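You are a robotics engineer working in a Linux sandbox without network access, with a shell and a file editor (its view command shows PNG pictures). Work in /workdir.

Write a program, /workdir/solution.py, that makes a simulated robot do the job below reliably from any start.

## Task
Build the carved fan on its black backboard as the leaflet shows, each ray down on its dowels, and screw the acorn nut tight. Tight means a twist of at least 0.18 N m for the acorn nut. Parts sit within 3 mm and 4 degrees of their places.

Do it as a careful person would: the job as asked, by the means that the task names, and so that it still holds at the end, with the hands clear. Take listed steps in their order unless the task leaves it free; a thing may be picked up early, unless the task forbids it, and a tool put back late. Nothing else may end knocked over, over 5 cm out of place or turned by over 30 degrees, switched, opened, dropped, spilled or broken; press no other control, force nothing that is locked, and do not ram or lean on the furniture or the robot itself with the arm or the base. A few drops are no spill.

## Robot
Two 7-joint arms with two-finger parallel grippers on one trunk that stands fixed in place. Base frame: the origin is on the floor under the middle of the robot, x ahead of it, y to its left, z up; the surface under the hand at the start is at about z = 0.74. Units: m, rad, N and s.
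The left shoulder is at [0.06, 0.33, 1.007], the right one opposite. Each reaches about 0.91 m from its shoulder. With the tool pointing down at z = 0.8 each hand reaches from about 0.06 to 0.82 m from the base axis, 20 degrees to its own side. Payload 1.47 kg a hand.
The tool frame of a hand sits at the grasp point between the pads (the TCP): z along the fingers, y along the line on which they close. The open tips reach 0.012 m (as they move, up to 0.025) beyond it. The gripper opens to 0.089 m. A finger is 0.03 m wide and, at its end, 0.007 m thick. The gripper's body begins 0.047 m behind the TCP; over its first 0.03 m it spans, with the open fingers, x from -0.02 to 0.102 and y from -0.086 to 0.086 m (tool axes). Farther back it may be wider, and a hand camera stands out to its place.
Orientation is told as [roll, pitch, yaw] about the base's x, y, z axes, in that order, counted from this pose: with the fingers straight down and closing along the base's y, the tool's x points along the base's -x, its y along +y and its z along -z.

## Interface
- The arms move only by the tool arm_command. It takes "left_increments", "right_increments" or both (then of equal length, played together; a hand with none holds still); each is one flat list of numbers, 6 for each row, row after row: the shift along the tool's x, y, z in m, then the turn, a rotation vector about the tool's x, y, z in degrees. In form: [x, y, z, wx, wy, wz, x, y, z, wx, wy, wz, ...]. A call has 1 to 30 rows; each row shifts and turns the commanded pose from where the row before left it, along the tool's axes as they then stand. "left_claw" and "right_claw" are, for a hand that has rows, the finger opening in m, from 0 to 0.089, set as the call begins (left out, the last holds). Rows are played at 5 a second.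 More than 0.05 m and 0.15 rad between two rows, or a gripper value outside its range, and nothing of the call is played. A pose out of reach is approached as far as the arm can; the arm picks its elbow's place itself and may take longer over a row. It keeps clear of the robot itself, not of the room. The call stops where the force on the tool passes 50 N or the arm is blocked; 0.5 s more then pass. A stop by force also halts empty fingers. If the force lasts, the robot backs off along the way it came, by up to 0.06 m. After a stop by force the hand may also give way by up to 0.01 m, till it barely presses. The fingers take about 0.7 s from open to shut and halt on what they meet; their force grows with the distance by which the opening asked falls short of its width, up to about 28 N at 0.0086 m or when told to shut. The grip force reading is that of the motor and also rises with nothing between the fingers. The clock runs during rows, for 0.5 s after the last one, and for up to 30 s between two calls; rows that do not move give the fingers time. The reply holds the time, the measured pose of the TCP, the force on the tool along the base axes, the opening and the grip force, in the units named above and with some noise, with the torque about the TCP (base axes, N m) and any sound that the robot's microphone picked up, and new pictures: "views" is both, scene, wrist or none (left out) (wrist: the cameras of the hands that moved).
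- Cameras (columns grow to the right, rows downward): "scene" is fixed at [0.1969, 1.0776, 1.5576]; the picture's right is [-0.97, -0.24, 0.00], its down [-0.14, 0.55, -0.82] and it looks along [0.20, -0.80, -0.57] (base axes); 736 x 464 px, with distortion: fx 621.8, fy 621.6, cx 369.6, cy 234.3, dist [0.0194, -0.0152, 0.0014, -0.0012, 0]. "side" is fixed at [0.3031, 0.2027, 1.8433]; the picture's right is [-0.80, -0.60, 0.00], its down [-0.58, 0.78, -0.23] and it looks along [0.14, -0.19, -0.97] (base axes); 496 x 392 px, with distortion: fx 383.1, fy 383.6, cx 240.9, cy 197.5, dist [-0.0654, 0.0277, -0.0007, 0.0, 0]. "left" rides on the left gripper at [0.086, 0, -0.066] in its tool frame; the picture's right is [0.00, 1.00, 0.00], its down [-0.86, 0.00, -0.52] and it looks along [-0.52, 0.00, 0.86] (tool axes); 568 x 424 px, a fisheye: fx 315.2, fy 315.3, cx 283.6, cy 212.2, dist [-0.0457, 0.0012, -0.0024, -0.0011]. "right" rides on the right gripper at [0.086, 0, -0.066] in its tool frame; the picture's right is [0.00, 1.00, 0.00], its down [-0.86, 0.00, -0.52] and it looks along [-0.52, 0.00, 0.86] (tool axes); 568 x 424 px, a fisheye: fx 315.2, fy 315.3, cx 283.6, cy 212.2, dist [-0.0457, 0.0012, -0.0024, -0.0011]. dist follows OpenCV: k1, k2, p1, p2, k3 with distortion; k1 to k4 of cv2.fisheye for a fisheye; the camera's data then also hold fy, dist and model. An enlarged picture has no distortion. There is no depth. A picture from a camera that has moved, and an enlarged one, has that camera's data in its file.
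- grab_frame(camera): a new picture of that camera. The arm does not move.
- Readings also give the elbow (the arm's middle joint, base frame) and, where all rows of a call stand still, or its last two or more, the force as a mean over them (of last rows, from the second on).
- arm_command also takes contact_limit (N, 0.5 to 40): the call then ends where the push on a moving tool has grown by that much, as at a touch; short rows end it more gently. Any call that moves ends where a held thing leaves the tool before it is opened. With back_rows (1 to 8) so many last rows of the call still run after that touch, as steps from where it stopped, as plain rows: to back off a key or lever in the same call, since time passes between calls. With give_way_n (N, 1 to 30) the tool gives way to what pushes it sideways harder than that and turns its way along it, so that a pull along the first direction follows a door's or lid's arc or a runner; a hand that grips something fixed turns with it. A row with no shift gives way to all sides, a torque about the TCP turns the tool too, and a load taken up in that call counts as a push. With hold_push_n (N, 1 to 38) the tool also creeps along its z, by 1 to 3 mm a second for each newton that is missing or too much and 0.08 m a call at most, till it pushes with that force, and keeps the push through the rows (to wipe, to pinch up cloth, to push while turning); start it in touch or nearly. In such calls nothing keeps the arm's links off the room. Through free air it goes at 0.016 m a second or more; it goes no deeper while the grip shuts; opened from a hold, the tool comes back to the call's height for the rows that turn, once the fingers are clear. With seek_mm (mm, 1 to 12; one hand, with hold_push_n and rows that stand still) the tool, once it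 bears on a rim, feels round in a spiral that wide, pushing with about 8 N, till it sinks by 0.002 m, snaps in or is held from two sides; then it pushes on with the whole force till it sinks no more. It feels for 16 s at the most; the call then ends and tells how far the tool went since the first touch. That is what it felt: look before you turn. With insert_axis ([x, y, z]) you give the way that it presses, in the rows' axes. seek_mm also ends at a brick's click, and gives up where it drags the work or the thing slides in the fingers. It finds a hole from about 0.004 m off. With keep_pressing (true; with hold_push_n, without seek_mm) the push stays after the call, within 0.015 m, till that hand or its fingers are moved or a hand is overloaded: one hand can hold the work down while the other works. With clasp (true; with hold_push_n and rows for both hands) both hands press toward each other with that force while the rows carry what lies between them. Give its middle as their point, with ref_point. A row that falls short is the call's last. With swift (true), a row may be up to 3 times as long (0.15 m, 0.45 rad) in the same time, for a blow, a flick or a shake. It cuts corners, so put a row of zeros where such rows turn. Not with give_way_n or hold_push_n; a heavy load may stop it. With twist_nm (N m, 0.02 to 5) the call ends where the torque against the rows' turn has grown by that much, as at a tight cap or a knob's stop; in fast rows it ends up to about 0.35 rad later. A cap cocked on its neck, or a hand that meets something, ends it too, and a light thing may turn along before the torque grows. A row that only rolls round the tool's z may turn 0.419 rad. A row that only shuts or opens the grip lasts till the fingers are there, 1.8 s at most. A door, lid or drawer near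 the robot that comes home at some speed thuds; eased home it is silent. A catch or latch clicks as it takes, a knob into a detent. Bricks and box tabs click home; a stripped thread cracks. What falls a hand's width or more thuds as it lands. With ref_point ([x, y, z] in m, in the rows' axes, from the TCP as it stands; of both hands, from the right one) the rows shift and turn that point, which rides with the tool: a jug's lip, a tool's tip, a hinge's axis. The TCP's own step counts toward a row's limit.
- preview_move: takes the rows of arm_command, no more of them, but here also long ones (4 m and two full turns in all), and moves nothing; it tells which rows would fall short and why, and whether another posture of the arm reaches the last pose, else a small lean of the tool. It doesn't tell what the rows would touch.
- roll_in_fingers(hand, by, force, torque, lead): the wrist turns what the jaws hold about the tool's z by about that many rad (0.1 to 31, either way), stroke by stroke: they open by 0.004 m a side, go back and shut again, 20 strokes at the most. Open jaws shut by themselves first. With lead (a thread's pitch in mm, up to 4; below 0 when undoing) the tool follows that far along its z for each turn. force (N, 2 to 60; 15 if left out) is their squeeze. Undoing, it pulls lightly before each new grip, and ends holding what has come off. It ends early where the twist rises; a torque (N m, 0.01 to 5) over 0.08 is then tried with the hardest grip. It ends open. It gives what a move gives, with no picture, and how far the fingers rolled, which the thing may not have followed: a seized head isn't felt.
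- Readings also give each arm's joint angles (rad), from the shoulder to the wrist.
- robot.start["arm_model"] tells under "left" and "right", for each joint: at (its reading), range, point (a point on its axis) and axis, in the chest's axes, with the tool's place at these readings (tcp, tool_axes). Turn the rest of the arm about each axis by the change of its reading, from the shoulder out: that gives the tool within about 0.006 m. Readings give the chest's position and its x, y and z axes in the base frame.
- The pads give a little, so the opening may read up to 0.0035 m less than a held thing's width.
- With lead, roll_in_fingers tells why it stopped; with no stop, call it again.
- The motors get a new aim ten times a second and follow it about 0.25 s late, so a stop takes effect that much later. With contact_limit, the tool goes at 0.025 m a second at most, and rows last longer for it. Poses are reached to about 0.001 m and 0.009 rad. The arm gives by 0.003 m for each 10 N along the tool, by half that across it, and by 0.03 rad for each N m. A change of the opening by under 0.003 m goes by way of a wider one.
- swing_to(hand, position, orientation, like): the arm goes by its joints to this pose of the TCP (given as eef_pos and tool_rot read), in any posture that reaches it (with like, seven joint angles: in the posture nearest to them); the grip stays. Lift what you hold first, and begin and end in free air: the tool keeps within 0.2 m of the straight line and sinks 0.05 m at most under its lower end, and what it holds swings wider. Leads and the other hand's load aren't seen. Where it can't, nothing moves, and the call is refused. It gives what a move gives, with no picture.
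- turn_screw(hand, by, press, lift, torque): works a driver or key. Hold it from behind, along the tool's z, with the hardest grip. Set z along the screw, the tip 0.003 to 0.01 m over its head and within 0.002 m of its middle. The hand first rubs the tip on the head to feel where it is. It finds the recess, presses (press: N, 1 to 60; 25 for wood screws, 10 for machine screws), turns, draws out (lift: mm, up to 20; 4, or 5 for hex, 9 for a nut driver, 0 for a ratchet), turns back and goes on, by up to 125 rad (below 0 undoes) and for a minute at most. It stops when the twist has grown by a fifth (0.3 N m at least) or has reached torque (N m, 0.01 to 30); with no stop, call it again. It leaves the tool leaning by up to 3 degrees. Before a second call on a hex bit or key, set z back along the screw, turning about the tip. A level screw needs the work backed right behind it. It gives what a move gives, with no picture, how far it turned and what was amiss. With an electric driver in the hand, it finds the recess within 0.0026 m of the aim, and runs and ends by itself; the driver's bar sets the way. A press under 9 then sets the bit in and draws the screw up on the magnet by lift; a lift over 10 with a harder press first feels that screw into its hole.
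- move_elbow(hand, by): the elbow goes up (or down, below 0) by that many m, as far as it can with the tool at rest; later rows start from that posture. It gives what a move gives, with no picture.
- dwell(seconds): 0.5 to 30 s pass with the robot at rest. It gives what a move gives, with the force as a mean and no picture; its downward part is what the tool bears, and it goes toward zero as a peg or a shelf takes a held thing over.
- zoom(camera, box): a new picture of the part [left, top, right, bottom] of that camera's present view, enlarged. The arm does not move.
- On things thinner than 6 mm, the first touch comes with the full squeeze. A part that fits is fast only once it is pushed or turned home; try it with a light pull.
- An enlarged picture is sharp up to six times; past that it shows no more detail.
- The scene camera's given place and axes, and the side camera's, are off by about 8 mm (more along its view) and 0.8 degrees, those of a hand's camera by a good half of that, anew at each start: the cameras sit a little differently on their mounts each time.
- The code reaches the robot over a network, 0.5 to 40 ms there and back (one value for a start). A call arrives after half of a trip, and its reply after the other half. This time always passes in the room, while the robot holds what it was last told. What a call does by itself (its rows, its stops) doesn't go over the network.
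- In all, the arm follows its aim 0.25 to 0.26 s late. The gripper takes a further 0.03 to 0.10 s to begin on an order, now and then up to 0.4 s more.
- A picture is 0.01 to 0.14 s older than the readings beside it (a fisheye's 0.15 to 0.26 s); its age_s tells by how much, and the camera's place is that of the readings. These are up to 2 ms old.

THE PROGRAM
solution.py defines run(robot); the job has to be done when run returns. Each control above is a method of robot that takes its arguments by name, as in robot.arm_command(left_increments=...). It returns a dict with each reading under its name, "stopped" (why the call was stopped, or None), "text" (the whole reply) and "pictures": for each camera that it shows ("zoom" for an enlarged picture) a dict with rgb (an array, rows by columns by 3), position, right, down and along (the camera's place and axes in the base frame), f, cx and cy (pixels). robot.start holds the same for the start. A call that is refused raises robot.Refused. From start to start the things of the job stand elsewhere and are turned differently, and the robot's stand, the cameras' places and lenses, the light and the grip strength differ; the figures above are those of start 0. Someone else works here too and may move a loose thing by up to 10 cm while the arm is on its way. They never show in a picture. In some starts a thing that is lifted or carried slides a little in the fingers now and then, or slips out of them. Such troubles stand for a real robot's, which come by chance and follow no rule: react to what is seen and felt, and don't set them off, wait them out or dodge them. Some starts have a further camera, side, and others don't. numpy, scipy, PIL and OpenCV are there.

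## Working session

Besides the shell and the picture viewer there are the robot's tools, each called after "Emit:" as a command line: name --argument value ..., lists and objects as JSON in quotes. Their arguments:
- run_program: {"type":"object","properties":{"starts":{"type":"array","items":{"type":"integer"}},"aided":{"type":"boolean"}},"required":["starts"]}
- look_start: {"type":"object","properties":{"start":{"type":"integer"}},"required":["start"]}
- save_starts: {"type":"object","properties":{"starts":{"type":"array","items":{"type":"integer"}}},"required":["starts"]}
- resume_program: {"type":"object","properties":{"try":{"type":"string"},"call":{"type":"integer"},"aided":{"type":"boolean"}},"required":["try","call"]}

Start 0 reads:
t: 0.0
left_eef_pos: [0.4386, 0.1481, 1.0571]
left_tool_rot: [0.0, 0.0, 0.0]
left_wrist_force: [-0.5, 0.1, 0.0]
left_wrist_torque: [-0.03, 0.04, 0.01]
left_width: 0.0888
left_finger_force: 0.0
left_joint angles: [0.705, -0.208, -0.23, 1.997, -0.049, 1.347, -2.651]
left_elbow: [0.0596, 0.3457, 1.3056]
right_eef_pos: [0.4063, -0.2214, 1.0581]
right_tool_rot: [0.0, 0.0, 0.0]
right_wrist_force: [-0.6, 0.7, 0.1]
right_wrist_torque: [0.02, -0.02, -0.01]
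right_width: 0.0887
right_finger_force: 0.1
right_joint angles: [1.358, -0.627, -0.785, 2.145, -0.429, 1.478, -2.423]
right_elbow: [0.0692, -0.475, 1.2637]
chest position: [-0.0001, -0.0, 1.007]
chest axes: [[1.0, 0.0004, 0.0], [-0.0004, 1.0, 0.0], [0.0, 0.0, 1.0]]
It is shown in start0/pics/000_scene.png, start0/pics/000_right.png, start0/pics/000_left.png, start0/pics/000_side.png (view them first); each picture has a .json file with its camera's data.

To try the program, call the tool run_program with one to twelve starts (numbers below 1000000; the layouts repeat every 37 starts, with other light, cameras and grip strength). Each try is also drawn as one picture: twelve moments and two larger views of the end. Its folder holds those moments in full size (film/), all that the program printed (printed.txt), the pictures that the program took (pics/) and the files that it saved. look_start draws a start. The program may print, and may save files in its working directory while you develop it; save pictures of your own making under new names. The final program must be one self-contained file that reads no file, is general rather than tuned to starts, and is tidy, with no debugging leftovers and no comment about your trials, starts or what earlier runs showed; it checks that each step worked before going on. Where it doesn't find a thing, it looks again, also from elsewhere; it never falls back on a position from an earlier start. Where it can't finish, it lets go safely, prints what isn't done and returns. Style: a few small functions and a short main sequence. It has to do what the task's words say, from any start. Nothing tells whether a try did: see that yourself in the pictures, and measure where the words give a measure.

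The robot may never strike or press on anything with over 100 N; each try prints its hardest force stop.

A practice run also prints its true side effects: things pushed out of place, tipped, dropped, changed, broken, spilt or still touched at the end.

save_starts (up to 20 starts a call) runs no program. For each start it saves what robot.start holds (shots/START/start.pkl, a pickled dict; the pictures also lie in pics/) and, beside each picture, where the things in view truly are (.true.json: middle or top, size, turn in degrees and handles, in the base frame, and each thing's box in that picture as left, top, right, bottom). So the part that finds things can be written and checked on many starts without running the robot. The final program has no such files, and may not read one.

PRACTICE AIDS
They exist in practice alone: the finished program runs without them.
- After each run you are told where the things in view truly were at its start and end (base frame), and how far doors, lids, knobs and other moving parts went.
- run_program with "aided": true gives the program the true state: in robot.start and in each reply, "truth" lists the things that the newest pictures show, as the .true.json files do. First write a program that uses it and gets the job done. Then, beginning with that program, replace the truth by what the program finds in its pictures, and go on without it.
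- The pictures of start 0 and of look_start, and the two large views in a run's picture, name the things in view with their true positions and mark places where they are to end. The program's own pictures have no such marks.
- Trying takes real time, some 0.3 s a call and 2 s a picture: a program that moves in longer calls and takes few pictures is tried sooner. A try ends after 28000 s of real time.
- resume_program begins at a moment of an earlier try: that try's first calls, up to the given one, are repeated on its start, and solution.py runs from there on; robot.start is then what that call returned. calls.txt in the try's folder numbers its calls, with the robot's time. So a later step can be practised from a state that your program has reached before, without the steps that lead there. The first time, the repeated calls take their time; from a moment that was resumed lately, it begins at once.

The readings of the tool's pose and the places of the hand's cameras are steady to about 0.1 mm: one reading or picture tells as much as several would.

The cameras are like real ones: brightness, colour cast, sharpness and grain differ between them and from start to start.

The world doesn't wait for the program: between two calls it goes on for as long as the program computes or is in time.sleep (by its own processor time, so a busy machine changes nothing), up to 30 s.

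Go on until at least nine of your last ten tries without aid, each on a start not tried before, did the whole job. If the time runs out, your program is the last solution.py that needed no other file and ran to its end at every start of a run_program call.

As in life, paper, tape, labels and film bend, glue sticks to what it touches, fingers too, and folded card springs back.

```bash
cd /workdir; ls -laR . | head -100; for f in start0/pics/*.json; do echo $f; cat $f; echo; done; nproc; free -g; python3 -c "import cv2, scipy, numpy; print(cv2.__version__, scipy.__version__, numpy.__version__)"
```

```text
.:
total 16
drwxr-xr-x  4 agent agent 4096 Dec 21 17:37 .
drwxr-xr-x 22 root  root  4096 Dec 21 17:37 ..
drwxr-xr-x  2 agent agent 4096 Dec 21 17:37 pics
drwxr-xr-x  3 agent agent 4096 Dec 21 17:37 start0

./pics:
total 8
drwxr-xr-x 2 agent agent 4096 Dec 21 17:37 .
drwxr-xr-x 4 agent agent 4096 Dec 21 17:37 ..

./start0:
total 12
drwxr-xr-x 3 agent agent 4096 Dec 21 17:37 .
drwxr-xr-x 4 agent agent 4096 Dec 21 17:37 ..
drwxr-xr-x 2 agent agent 4096 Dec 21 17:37 pics

./start0/pics:
total 1504
drwxr-xr-x 2 agent agent   4096 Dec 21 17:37 .
drwxr-xr-x 3 agent agent   4096 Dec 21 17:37 ..
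-rw-r--r-- 1 agent agent    272 Jan  1  1970 000_left.json
-rw-r--r-- 1 agent agent 355788 Jan  1  1970 000_left.png
-rw-r--r-- 1 agent agent    273 Jan  1  1970 000_right.json
-rw-r--r-- 1 agent agent 340733 Jan  1  1970 000_right.png
-rw-r--r-- 1 agent agent    278 Jan  1  1970 000_scene.json
-rw-r--r-- 1 agent agent 502972 Jan  1  1970 000_scene.png
-rw-r--r-- 1 agent agent    274 Jan  1  1970 000_side.json
-rw-r--r-- 1 agent agent 310977 Jan  1  1970 000_side.png
start0/pics/000_left.json
{"position": [0.352, 0.1485, 1.1229], "right": [0.0001, 1.0, 0.0009], "down": [0.8557, -0.0006, 0.5175], "along": [0.5175, 0.0008, -0.8557], "f": 315.2, "cx": 283.6, "cy": 212.2, "fy": 315.3, "dist": [-0.0457, 0.0012, -0.0024, -0.0011], "model": "fisheye", "age_s": 0.172}
start0/pics/000_right.json
{"position": [0.3201, -0.222, 1.1239], "right": [0.0007, 1.0, 0.0004], "down": [0.8551, -0.0008, 0.5185], "along": [0.5185, 0.0001, -0.8551], "f": 315.2, "cx": 283.6, "cy": 212.2, "fy": 315.3, "dist": [-0.0457, 0.0012, -0.0024, -0.0011], "model": "fisheye", "age_s": 0.176}
start0/pics/000_scene.json
{"position": [0.1969, 1.0776, 1.5576], "right": [-0.9701, -0.2426, 0.0], "down": [-0.1384, 0.5532, -0.8215], "along": [0.1993, -0.7969, -0.5702], "f": 621.8, "cx": 369.6, "cy": 234.3, "fy": 621.6, "dist": [0.0194, -0.0152, 0.0014, -0.0012, 0], "model": "radial", "age_s": 0.018}
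start0/pics/000_side.json
{"position": [0.3031, 0.2027, 1.8433], "right": [-0.7991, -0.6012, 0.0], "down": [-0.5845, 0.777, -0.2337], "along": [0.1405, -0.1868, -0.9723], "f": 383.1, "cx": 240.9, "cy": 197.5, "fy": 383.6, "dist": [-0.0654, 0.0277, -0.0007, 0.0, 0], "model": "radial", "age_s": 0.023}
2
               total        used        free      shared  buff/cache   available
Mem:               3           0           3           0           0           3
Swap:              0           0           0
4.12.0 1.16.1 2.3.5
```

View /workdir/start0/pics/000_scene.png

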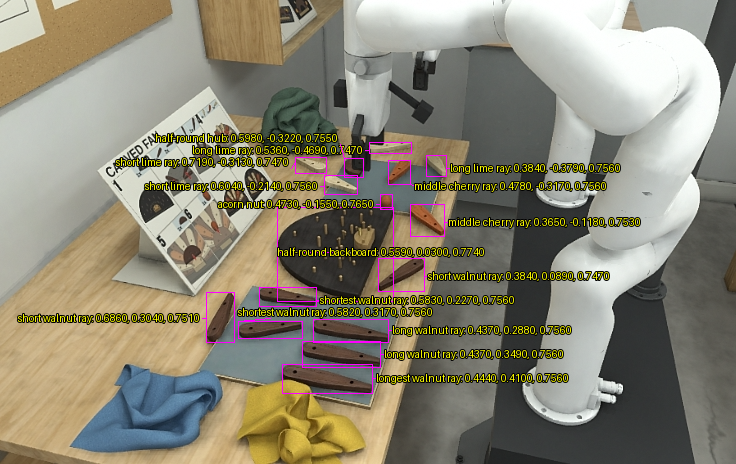

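View /workdir/start0/pics/000_right.png

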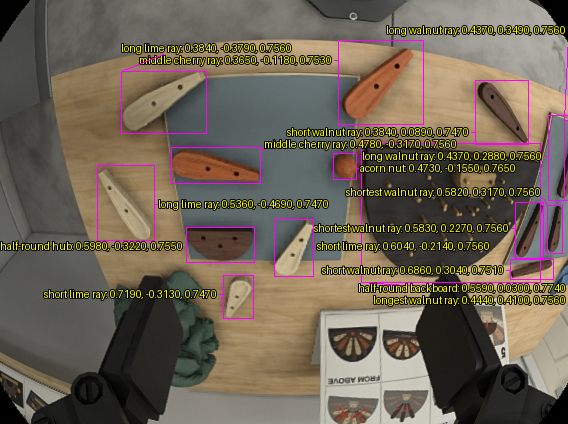

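View /workdir/start0/pics/000_left.png

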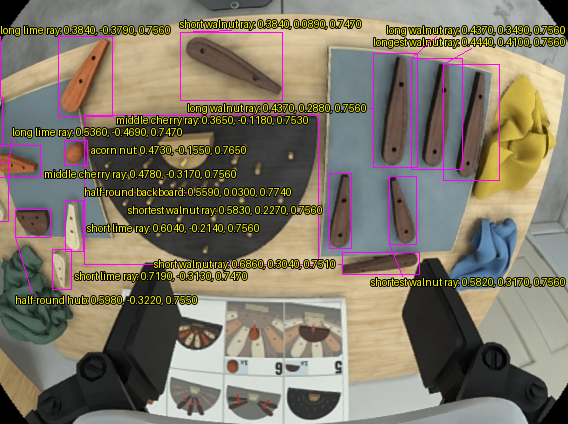

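View /workdir/start0/pics/000_side.png

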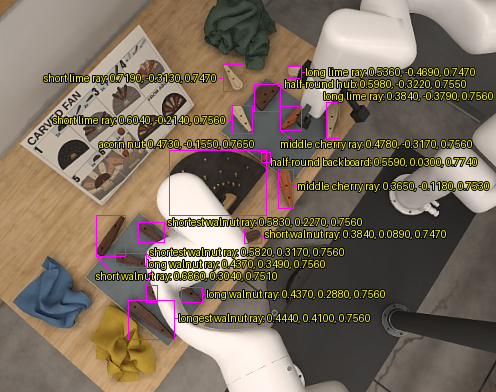

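Emit:
save_starts --starts '[0,1,2,3,4,5,6,7,8,9,10,11,12,13,14,15,16,17,18,19]'

```text
shots/0: start.pkl, pics/000_scene.true.json, pics/000_right.true.json, pics/000_left.true.json, pics/000_side.true.json
shots/1: start.pkl, pics/000_scene.true.json, pics/000_right.true.json, pics/000_left.true.json, pics/000_side.true.json
shots/2: start.pkl, pics/000_scene.true.json, pics/000_right.true.json, pics/000_left.true.json, pics/000_side.true.json
shots/3: start.pkl, pics/000_scene.true.json, pics/000_right.true.json, pics/000_left.true.json, pics/000_side.true.json
shots/4: start.pkl, pics/000_scene.true.json, pics/000_right.true.json, pics/000_left.true.json, pics/000_side.true.json
shots/5: start.pkl, pics/000_scene.true.json, pics/000_right.true.json, pics/000_left.true.json, pics/000_side.true.json
shots/6: start.pkl, pics/000_scene.true.json, pics/000_right.true.json, pics/000_left.true.json, pics/000_side.true.json
shots/7: start.pkl, pics/000_scene.true.json, pics/000_right.true.json, pics/000_left.true.json, pics/000_side.true.json
shots/8: start.pkl, pics/000_scene.true.json, pics/000_right.true.json, pics/000_left.true.json, pics/000_side.true.json
shots/9: start.pkl, pics/000_scene.true.json, pics/000_right.true.json, pics/000_left.true.json, pics/000_side.true.json
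shots/10: start.pkl, pics/000_scene.true.json, pics/000_right.true.json, pics/000_left.true.json, pics/000_side.true.json
shots/11: start.pkl, pics/000_scene.true.json, pics/000_right.true.json, pics/000_left.true.json, pics/000_side.true.json
shots/12: start.pkl, pics/000_scene.true.json, pics/000_right.true.json, pics/000_left.true.json, pics/000_side.true.json
shots/13: start.pkl, pics/000_scene.true.json, pics/000_right.true.json, pics/000_left.true.json, pics/000_side.true.json
shots/14: start.pkl, pics/000_scene.true.json, pics/000_right.true.json, pics/000_left.true.json, pics/000_side.true.json
shots/15: start.pkl, pics/000_scene.true.json, pics/000_right.true.json, pics/000_left.true.json, pics/000_side.true.json
shots/16: start.pkl, pics/000_scene.true.json, pics/000_right.true.json, pics/000_left.true.json, pics/000_side.true.json
shots/17: start.pkl, pics/000_scene.true.json, pics/000_right.true.json, pics/000_left.true.json, pics/000_side.true.json
shots/18: start.pkl, pics/000_scene.true.json, pics/000_right.true.json, pics/000_left.true.json, pics/000_side.true.json
shots/19: start.pkl, pics/000_scene.true.json, pics/000_right.true.json, pics/000_left.true.json, pics/000_side.true.json
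```

Emit:
look_start --start 1

```text
t: 0.0
left_eef_pos: [0.3694, 0.2788, 1.0871]
left_tool_rot: [0.0, 0.0, 0.0]
left_wrist_force: [-1.0, 0.2, 1.2]
left_wrist_torque: [0.01, 0.01, 0.0]
left_width: 0.0888
left_finger_force: 0.1
left_joint angles: [1.401, -0.916, -0.73, 2.159, -0.565, 1.724, -2.337]
left_elbow: [0.0567, 0.5431, 1.2134]
right_eef_pos: [0.3815, -0.0879, 1.0698]
right_tool_rot: [0.0, 0.0, 0.0]
right_wrist_force: [0.5, -0.3, 0.0]
right_wrist_torque: [0.0, 0.0, 0.02]
right_width: 0.0891
right_finger_force: 0.1
right_joint angles: [0.796, -0.262, -0.131, 2.016, -0.035, 1.386, -2.464]
right_elbow: [0.0475, -0.3519, 1.2985]
chest position: [0.0, 0.0001, 1.0067]
chest axes: [[1.0, 0.0, 0.0], [0.0, 1.0, 0.0], [0.0, 0.0, 1.0]]
pictures: runs/002_start1/pics/000_scene.png, runs/002_start1/pics/000_right.png, runs/002_start1/pics/000_left.png, runs/002_start1/pics/000_side.png
```

```bash
cd /workdir; ls -R shots/0 runs; cat shots/0/pics/000_scene.true.json; echo; python3 -c "
import pickle
s=pickle.load(open('shots/0/start.pkl','rb'))
for k,v in s.items():
    if k=='pictures':
        for c,p in v.items(): print(c,{a:(b if a!='rgb' else b.shape) for a,b in p.items()})
    else: print(k,v)
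"
```

```text
runs:
002_start1

runs/002_start1:
pics

runs/002_start1/pics:
000_left.json
000_left.png
000_right.json
000_right.png
000_scene.json
000_scene.png
000_side.json
000_side.png

shots/0:
pics
start.pkl

shots/0/pics:
000_left.json
000_left.png
000_left.true.json
000_right.json
000_right.png
000_right.true.json
000_scene.json
000_scene.png
000_scene.true.json
000_side.json
000_side.png
000_side.true.json
{"time_s": 0.0, "things": [{"name": "half-round backboard", "centre": [0.559, 0.03, 0.774], "size": [0.316, 0.223, 0.068], "yaw": -90.0, "tilt": 0, "foot_top_z": [0.74, 0.807], "box": [277, 207, 393, 301]}, {"name": "shortest walnut ray", "centre": [0.583, 0.227, 0.756], "size": [0.114, 0.028, 0.014], "yaw": 0.0, "tilt": 0, "foot_top_z": [0.749, 0.763], "box": [259, 287, 316, 306]}, {"name": "short walnut ray", "centre": [0.686, 0.304, 0.751], "size": [0.128, 0.028, 0.014], "yaw": 99.0, "tilt": 23, "foot_top_z": [0.736, 0.766], "box": [206, 292, 234, 342]}, {"name": "long walnut ray", "centre": [0.437, 0.288, 0.756], "size": [0.142, 0.028, 0.014], "yaw": 0.0, "tilt": 0, "foot_top_z": [0.749, 0.763], "box": [313, 319, 388, 342]}, {"name": "longest walnut ray", "centre": [0.444, 0.41, 0.756], "size": [0.156, 0.028, 0.014], "yaw": 0.0, "tilt": 0, "foot_top_z": [0.749, 0.763], "box": [282, 364, 372, 393]}, {"name": "long walnut ray", "centre": [0.437, 0.349, 0.756], "size": [0.142, 0.028, 0.014], "yaw": 0.0, "tilt": 0, "foot_top_z": [0.749, 0.763], "box": [302, 341, 380, 367]}, {"name": "short walnut ray", "centre": [0.384, 0.089, 0.747], "size": [0.128, 0.028, 0.014], "yaw": -122.0, "tilt": 0, "foot_top_z": [0.74, 0.754], "box": [378, 258, 424, 291]}, {"name": "shortest walnut ray", "centre": [0.582, 0.317, 0.756], "size": [0.114, 0.028, 0.014], "yaw": 23.0, "tilt":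 0, "foot_top_z": [0.749, 0.763], "box": [238, 321, 302, 338]}, {"name": "short lime ray", "centre": [0.719, -0.313, 0.747], "size": [0.1, 0.034, 0.014], "yaw": 158.0, "tilt": 0, "foot_top_z": [0.74, 0.754], "box": [295, 157, 326, 173]}, {"name": "middle cherry ray", "centre": [0.365, -0.118, 0.753], "size": [0.114, 0.034, 0.014], "yaw": -42.0, "tilt": 8, "foot_top_z": [0.739, 0.767], "box": [410, 204, 444, 236]}, {"name": "long lime ray", "centre": [0.536, -0.469, 0.747], "size": [0.128, 0.034, 0.014], "yaw": 25.0, "tilt": 0, "foot_top_z": [0.74, 0.754], "box": [369, 142, 411, 153]}, {"name": "long lime ray", "centre": [0.384, -0.379, 0.756], "size": [0.128, 0.034, 0.014], "yaw": -65.0, "tilt": 9, "foot_top_z": [0.739, 0.773], "box": [426, 155, 446, 176]}, {"name": "middle cherry ray", "centre": [0.478, -0.317, 0.756], "size": [0.114, 0.034, 0.014], "yaw": -101.0, "tilt": 0, "foot_top_z": [0.749, 0.763], "box": [388, 160, 410, 184]}, {"name": "short lime ray", "centre": [0.604, -0.214, 0.756], "size": [0.1, 0.034, 0.014], "yaw": -23.0, "tilt": 0, "foot_top_z": [0.749, 0.763], "box": [324, 175, 357, 194]}, {"name": "half-round hub", "centre": [0.598, -0.322, 0.755], "size": [0.098, 0.054, 0.013], "yaw": -90.0, "tilt": 0, "foot_top_z": [0.749, 0.762], "box": [344, 158, 363, 177]}, {"name": "acorn nut", "centre": [0.473, -0.155, 0.765], "size": [0.028, 0.028, 0.033], "yaw": -179.0, "tilt": 0, "foot_top_z": [0.749, 0.782], "box": [380, 194, 392, 209]}]}
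stopped None
text t: 0.0
left_eef_pos: [0.4386, 0.1481, 1.0571]
left_tool_rot: [0.0, 0.0, 0.0]
left_wrist_force: [-0.5, 0.1, 0.0]
left_wrist_torque: [-0.03, 0.04, 0.01]
left_width: 0.0888
left_finger_force: 0.0
left_joint angles: [0.705, -0.208, -0.23, 1.997, -0.049, 1.347, -2.651]
left_elbow: [0.0596, 0.3457, 1.3056]
right_eef_pos: [0.4063, -0.2214, 1.0581]
right_tool_rot: [0.0, 0.0, 0.0]
right_wrist_force: [-0.6, 0.7, 0.1]
right_wrist_torque: [0.02, -0.02, -0.01]
right_width: 0.0887
right_finger_force: 0.1
right_joint angles: [1.358, -0.627, -0.785, 2.145, -0.429, 1.478, -2.423]
right_elbow: [0.0692, -0.475, 1.2637]
chest position: [-0.0001, -0.0, 1.007]
chest axes: [[1.0, 0.0004, 0.0], [-0.0004, 1.0, 0.0], [0.0, 0.0, 1.0]]
t 0.0
left_eef_pos [0.4386, 0.1481, 1.0571]
left_tool_rot [0.0, 0.0, 0.0]
left_wrist_force [-0.5, 0.1, 0.0]
left_wrist_torque [-0.03, 0.04, 0.01]
left_width 0.0888
left_finger_force 0.0
left_joint angles [0.705, -0.208, -0.23, 1.997, -0.049, 1.347, -2.651]
left_elbow [0.0596, 0.3457, 1.3056]
right_eef_pos [0.4063, -0.2214, 1.0581]
right_tool_rot [0.0, 0.0, 0.0]
right_wrist_force [-0.6, 0.7, 0.1]
right_wrist_torque [0.02, -0.02, -0.01]
right_width 0.0887
right_finger_force 0.1
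right_joint angles [1.358, -0.627, -0.785, 2.145, -0.429, 1.478, -2.423]
right_elbow [0.0692, -0.475, 1.2637]
chest position [-0.0001, -0.0, 1.007]
chest axes [[1.0, 0.0004, 0.0], [-0.0004, 1.0, 0.0], [0.0, 0.0, 1.0]]
scene {'position': array([0.1969, 1.0776, 1.5576]), 'right': array([-0.9701, -0.2426,  0.    ]), 'down': array([-0.1384,  0.5532, -0.8215]), 'along': array([ 0.1993, -0.7969, -0.5702]), 'f': 621.8, 'cx': 369.6, 'cy': 234.3, 'fy': 621.6, 'dist': array([ 0.0194, -0.0152,  0.0014, -0.0012,  0.    ]), 'model': 'radial', 'age_s': 0.018, 'rgb': (464, 736, 3)}
right {'position': array([ 0.3201, -0.222 ,  1.1239]), 'right': array([7.e-04, 1.e+00, 4.e-04]), 'down': array([ 8.551e-01, -8.000e-04,  5.185e-01]), 'along': array([ 5.185e-01,  1.000e-04, -8.551e-01]), 'f': 315.2, 'cx': 283.6, 'cy': 212.2, 'fy': 315.3, 'dist': array([-0.0457,  0.0012, -0.0024, -0.0011]), 'model': 'fisheye', 'age_s': 0.176, 'rgb': (424, 568, 3)}
left {'position': array([0.352 , 0.1485, 1.1229]), 'right': array([1.e-04, 1.e+00, 9.e-04]), 'down': array([ 8.557e-01, -6.000e-04,  5.175e-01]), 'along': array([ 5.175e-01,  8.000e-04, -8.557e-01]), 'f': 315.2, 'cx': 283.6, 'cy': 212.2, 'fy': 315.3, 'dist': array([-0.0457,  0.0012, -0.0024, -0.0011]), 'model': 'fisheye', 'age_s': 0.172, 'rgb': (424, 568, 3)}
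side {'position': array([0.3031, 0.2027, 1.8433]), 'right': array([-0.7991, -0.6012,  0.    ]), 'down': array([-0.5845,  0.777 , -0.2337]), 'along': array([ 0.1405, -0.1868, -0.9723]), 'f': 383.1, 'cx': 240.9, 'cy': 197.5, 'fy': 383.6, 'dist': array([-0.0654,  0.0277, -0.0007,  0.    ,  0.    ]), 'model': 'radial', 'age_s': 0.023, 'rgb': (392, 496, 3)}
arm_model {'left': {'at': [0.70546, -0.20735, -0.23056, 1.99578, -0.04817, 1.34792, -2.65081], 'range': [[-3.05433, 3.05433], [-2.02458, 2.05949], [-3.05433, 3.05433], [-0.05236, 3.15905], [-3.05433, 3.05433], [-1.65806, 3.10669], [-3.05433, 3.05433]], 'point': [[0.06, 0.33, 0.0], [0.06, 0.33, 0.0], [0.0141, 0.3691, 0.2867], [0.06, 0.3458, 0.2972], [0.3715, 0.1837, 0.2971], [0.3715, 0.1837, 0.2971], [0.4385, 0.1479, 0.2001]], 'axis': [[0.0, 0.0, -1.0], [0.6484, 0.7613, 0.0], [0.1567, -0.1334, -0.9786], [0.461, 0.8862, -0.047], [-0.8604, 0.4593, 0.221], [0.4709, 0.8822, 0.0], [0.0, 0.0001, 1.0]], 'slides': [False, False, False, False, False, False, False], 'tcp': [0.4385, 0.1479, 0.0503], 'tool_axes': [[-1.0, -0.0004, 0.0], [-0.0004, 1.0, -0.0001], [0.0, -0.0001, -1.0]]}, 'right': {'at': [1.35839, -0.62657, -0.78505, 2.14484, -0.43005, 1.47882, -2.42182], 'range': [[-3.05433, 3.05433], [-2.02458, 2.05949], [-3.05433, 3.05433], [-0.05236, 3.15905], [-3.05433, 3.05433], [-1.65806, 3.10669], [-3.05433, 3.05433]], 'point': [[0.06, -0.33, 0.0], [0.06, -0.33, 0.0], [0.0238, -0.4979, 0.2374], [0.0664, -0.4764, 0.2591], [0.349, -0.2715, 0.2979], [0.349, -0.2715, 0.2979], [0.4062, -0.2215, 0.2009]], 'axis': [[0.0, 0.0, 1.0], [-0.9775, 0.2108, 0.0], [-0.1236, -0.5732, 0.8101], [-0.5707, 0.7089, 0.4145], [0.7488, 0.6564, -0.0916], [-0.6592, 0.752, -0.0007], [0.0007, -0.0004, -1.0]], 'slides': [False, False, False, False, False, False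, False], 'tcp': [0.4063, -0.2215, 0.0511], 'tool_axes': [[-1.0, 0.0, -0.0007], [0.0, 1.0, -0.0004], [0.0007, -0.0004, -1.0]]}}
```

View /workdir/runs/002_start1/pics/000_scene.png

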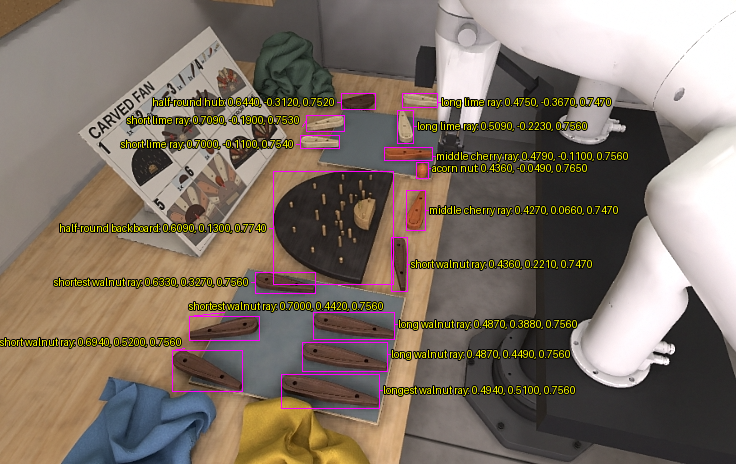

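Emit:
save_starts --starts '[20,21,22,23,24,25,26,27,28,29,30,31,32,33,34,35,36]'

```text
shots/20: start.pkl, pics/000_scene.true.json, pics/000_right.true.json, pics/000_left.true.json, pics/000_side.true.json
shots/21: start.pkl, pics/000_scene.true.json, pics/000_right.true.json, pics/000_left.true.json, pics/000_side.true.json
shots/22: start.pkl, pics/000_scene.true.json, pics/000_right.true.json, pics/000_left.true.json, pics/000_side.true.json
shots/23: start.pkl, pics/000_scene.true.json, pics/000_right.true.json, pics/000_left.true.json, pics/000_side.true.json
shots/24: start.pkl, pics/000_scene.true.json, pics/000_right.true.json, pics/000_left.true.json, pics/000_side.true.json
shots/25: start.pkl, pics/000_scene.true.json, pics/000_right.true.json, pics/000_left.true.json, pics/000_side.true.json
shots/26: start.pkl, pics/000_scene.true.json, pics/000_right.true.json, pics/000_left.true.json, pics/000_side.true.json
shots/27: start.pkl, pics/000_scene.true.json, pics/000_right.true.json, pics/000_left.true.json, pics/000_side.true.json
shots/28: start.pkl, pics/000_scene.true.json, pics/000_right.true.json, pics/000_left.true.json, pics/000_side.true.json
shots/29: start.pkl, pics/000_scene.true.json, pics/000_right.true.json, pics/000_left.true.json, pics/000_side.true.json
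shots/30: start.pkl, pics/000_scene.true.json, pics/000_right.true.json, pics/000_left.true.json, pics/000_side.true.json
shots/31: start.pkl, pics/000_scene.true.json, pics/000_right.true.json, pics/000_left.true.json, pics/000_side.true.json
shots/32: start.pkl, pics/000_scene.true.json, pics/000_right.true.json, pics/000_left.true.json, pics/000_side.true.json
shots/33: start.pkl, pics/000_scene.true.json, pics/000_right.true.json, pics/000_left.true.json, pics/000_side.true.json
shots/34: start.pkl, pics/000_scene.true.json, pics/000_right.true.json, pics/000_left.true.json, pics/000_side.true.json
shots/35: start.pkl, pics/000_scene.true.json, pics/000_right.true.json, pics/000_left.true.json, pics/000_side.true.json
shots/36: start.pkl, pics/000_scene.true.json, pics/000_right.true.json, pics/000_left.true.json, pics/000_side.true.json
```

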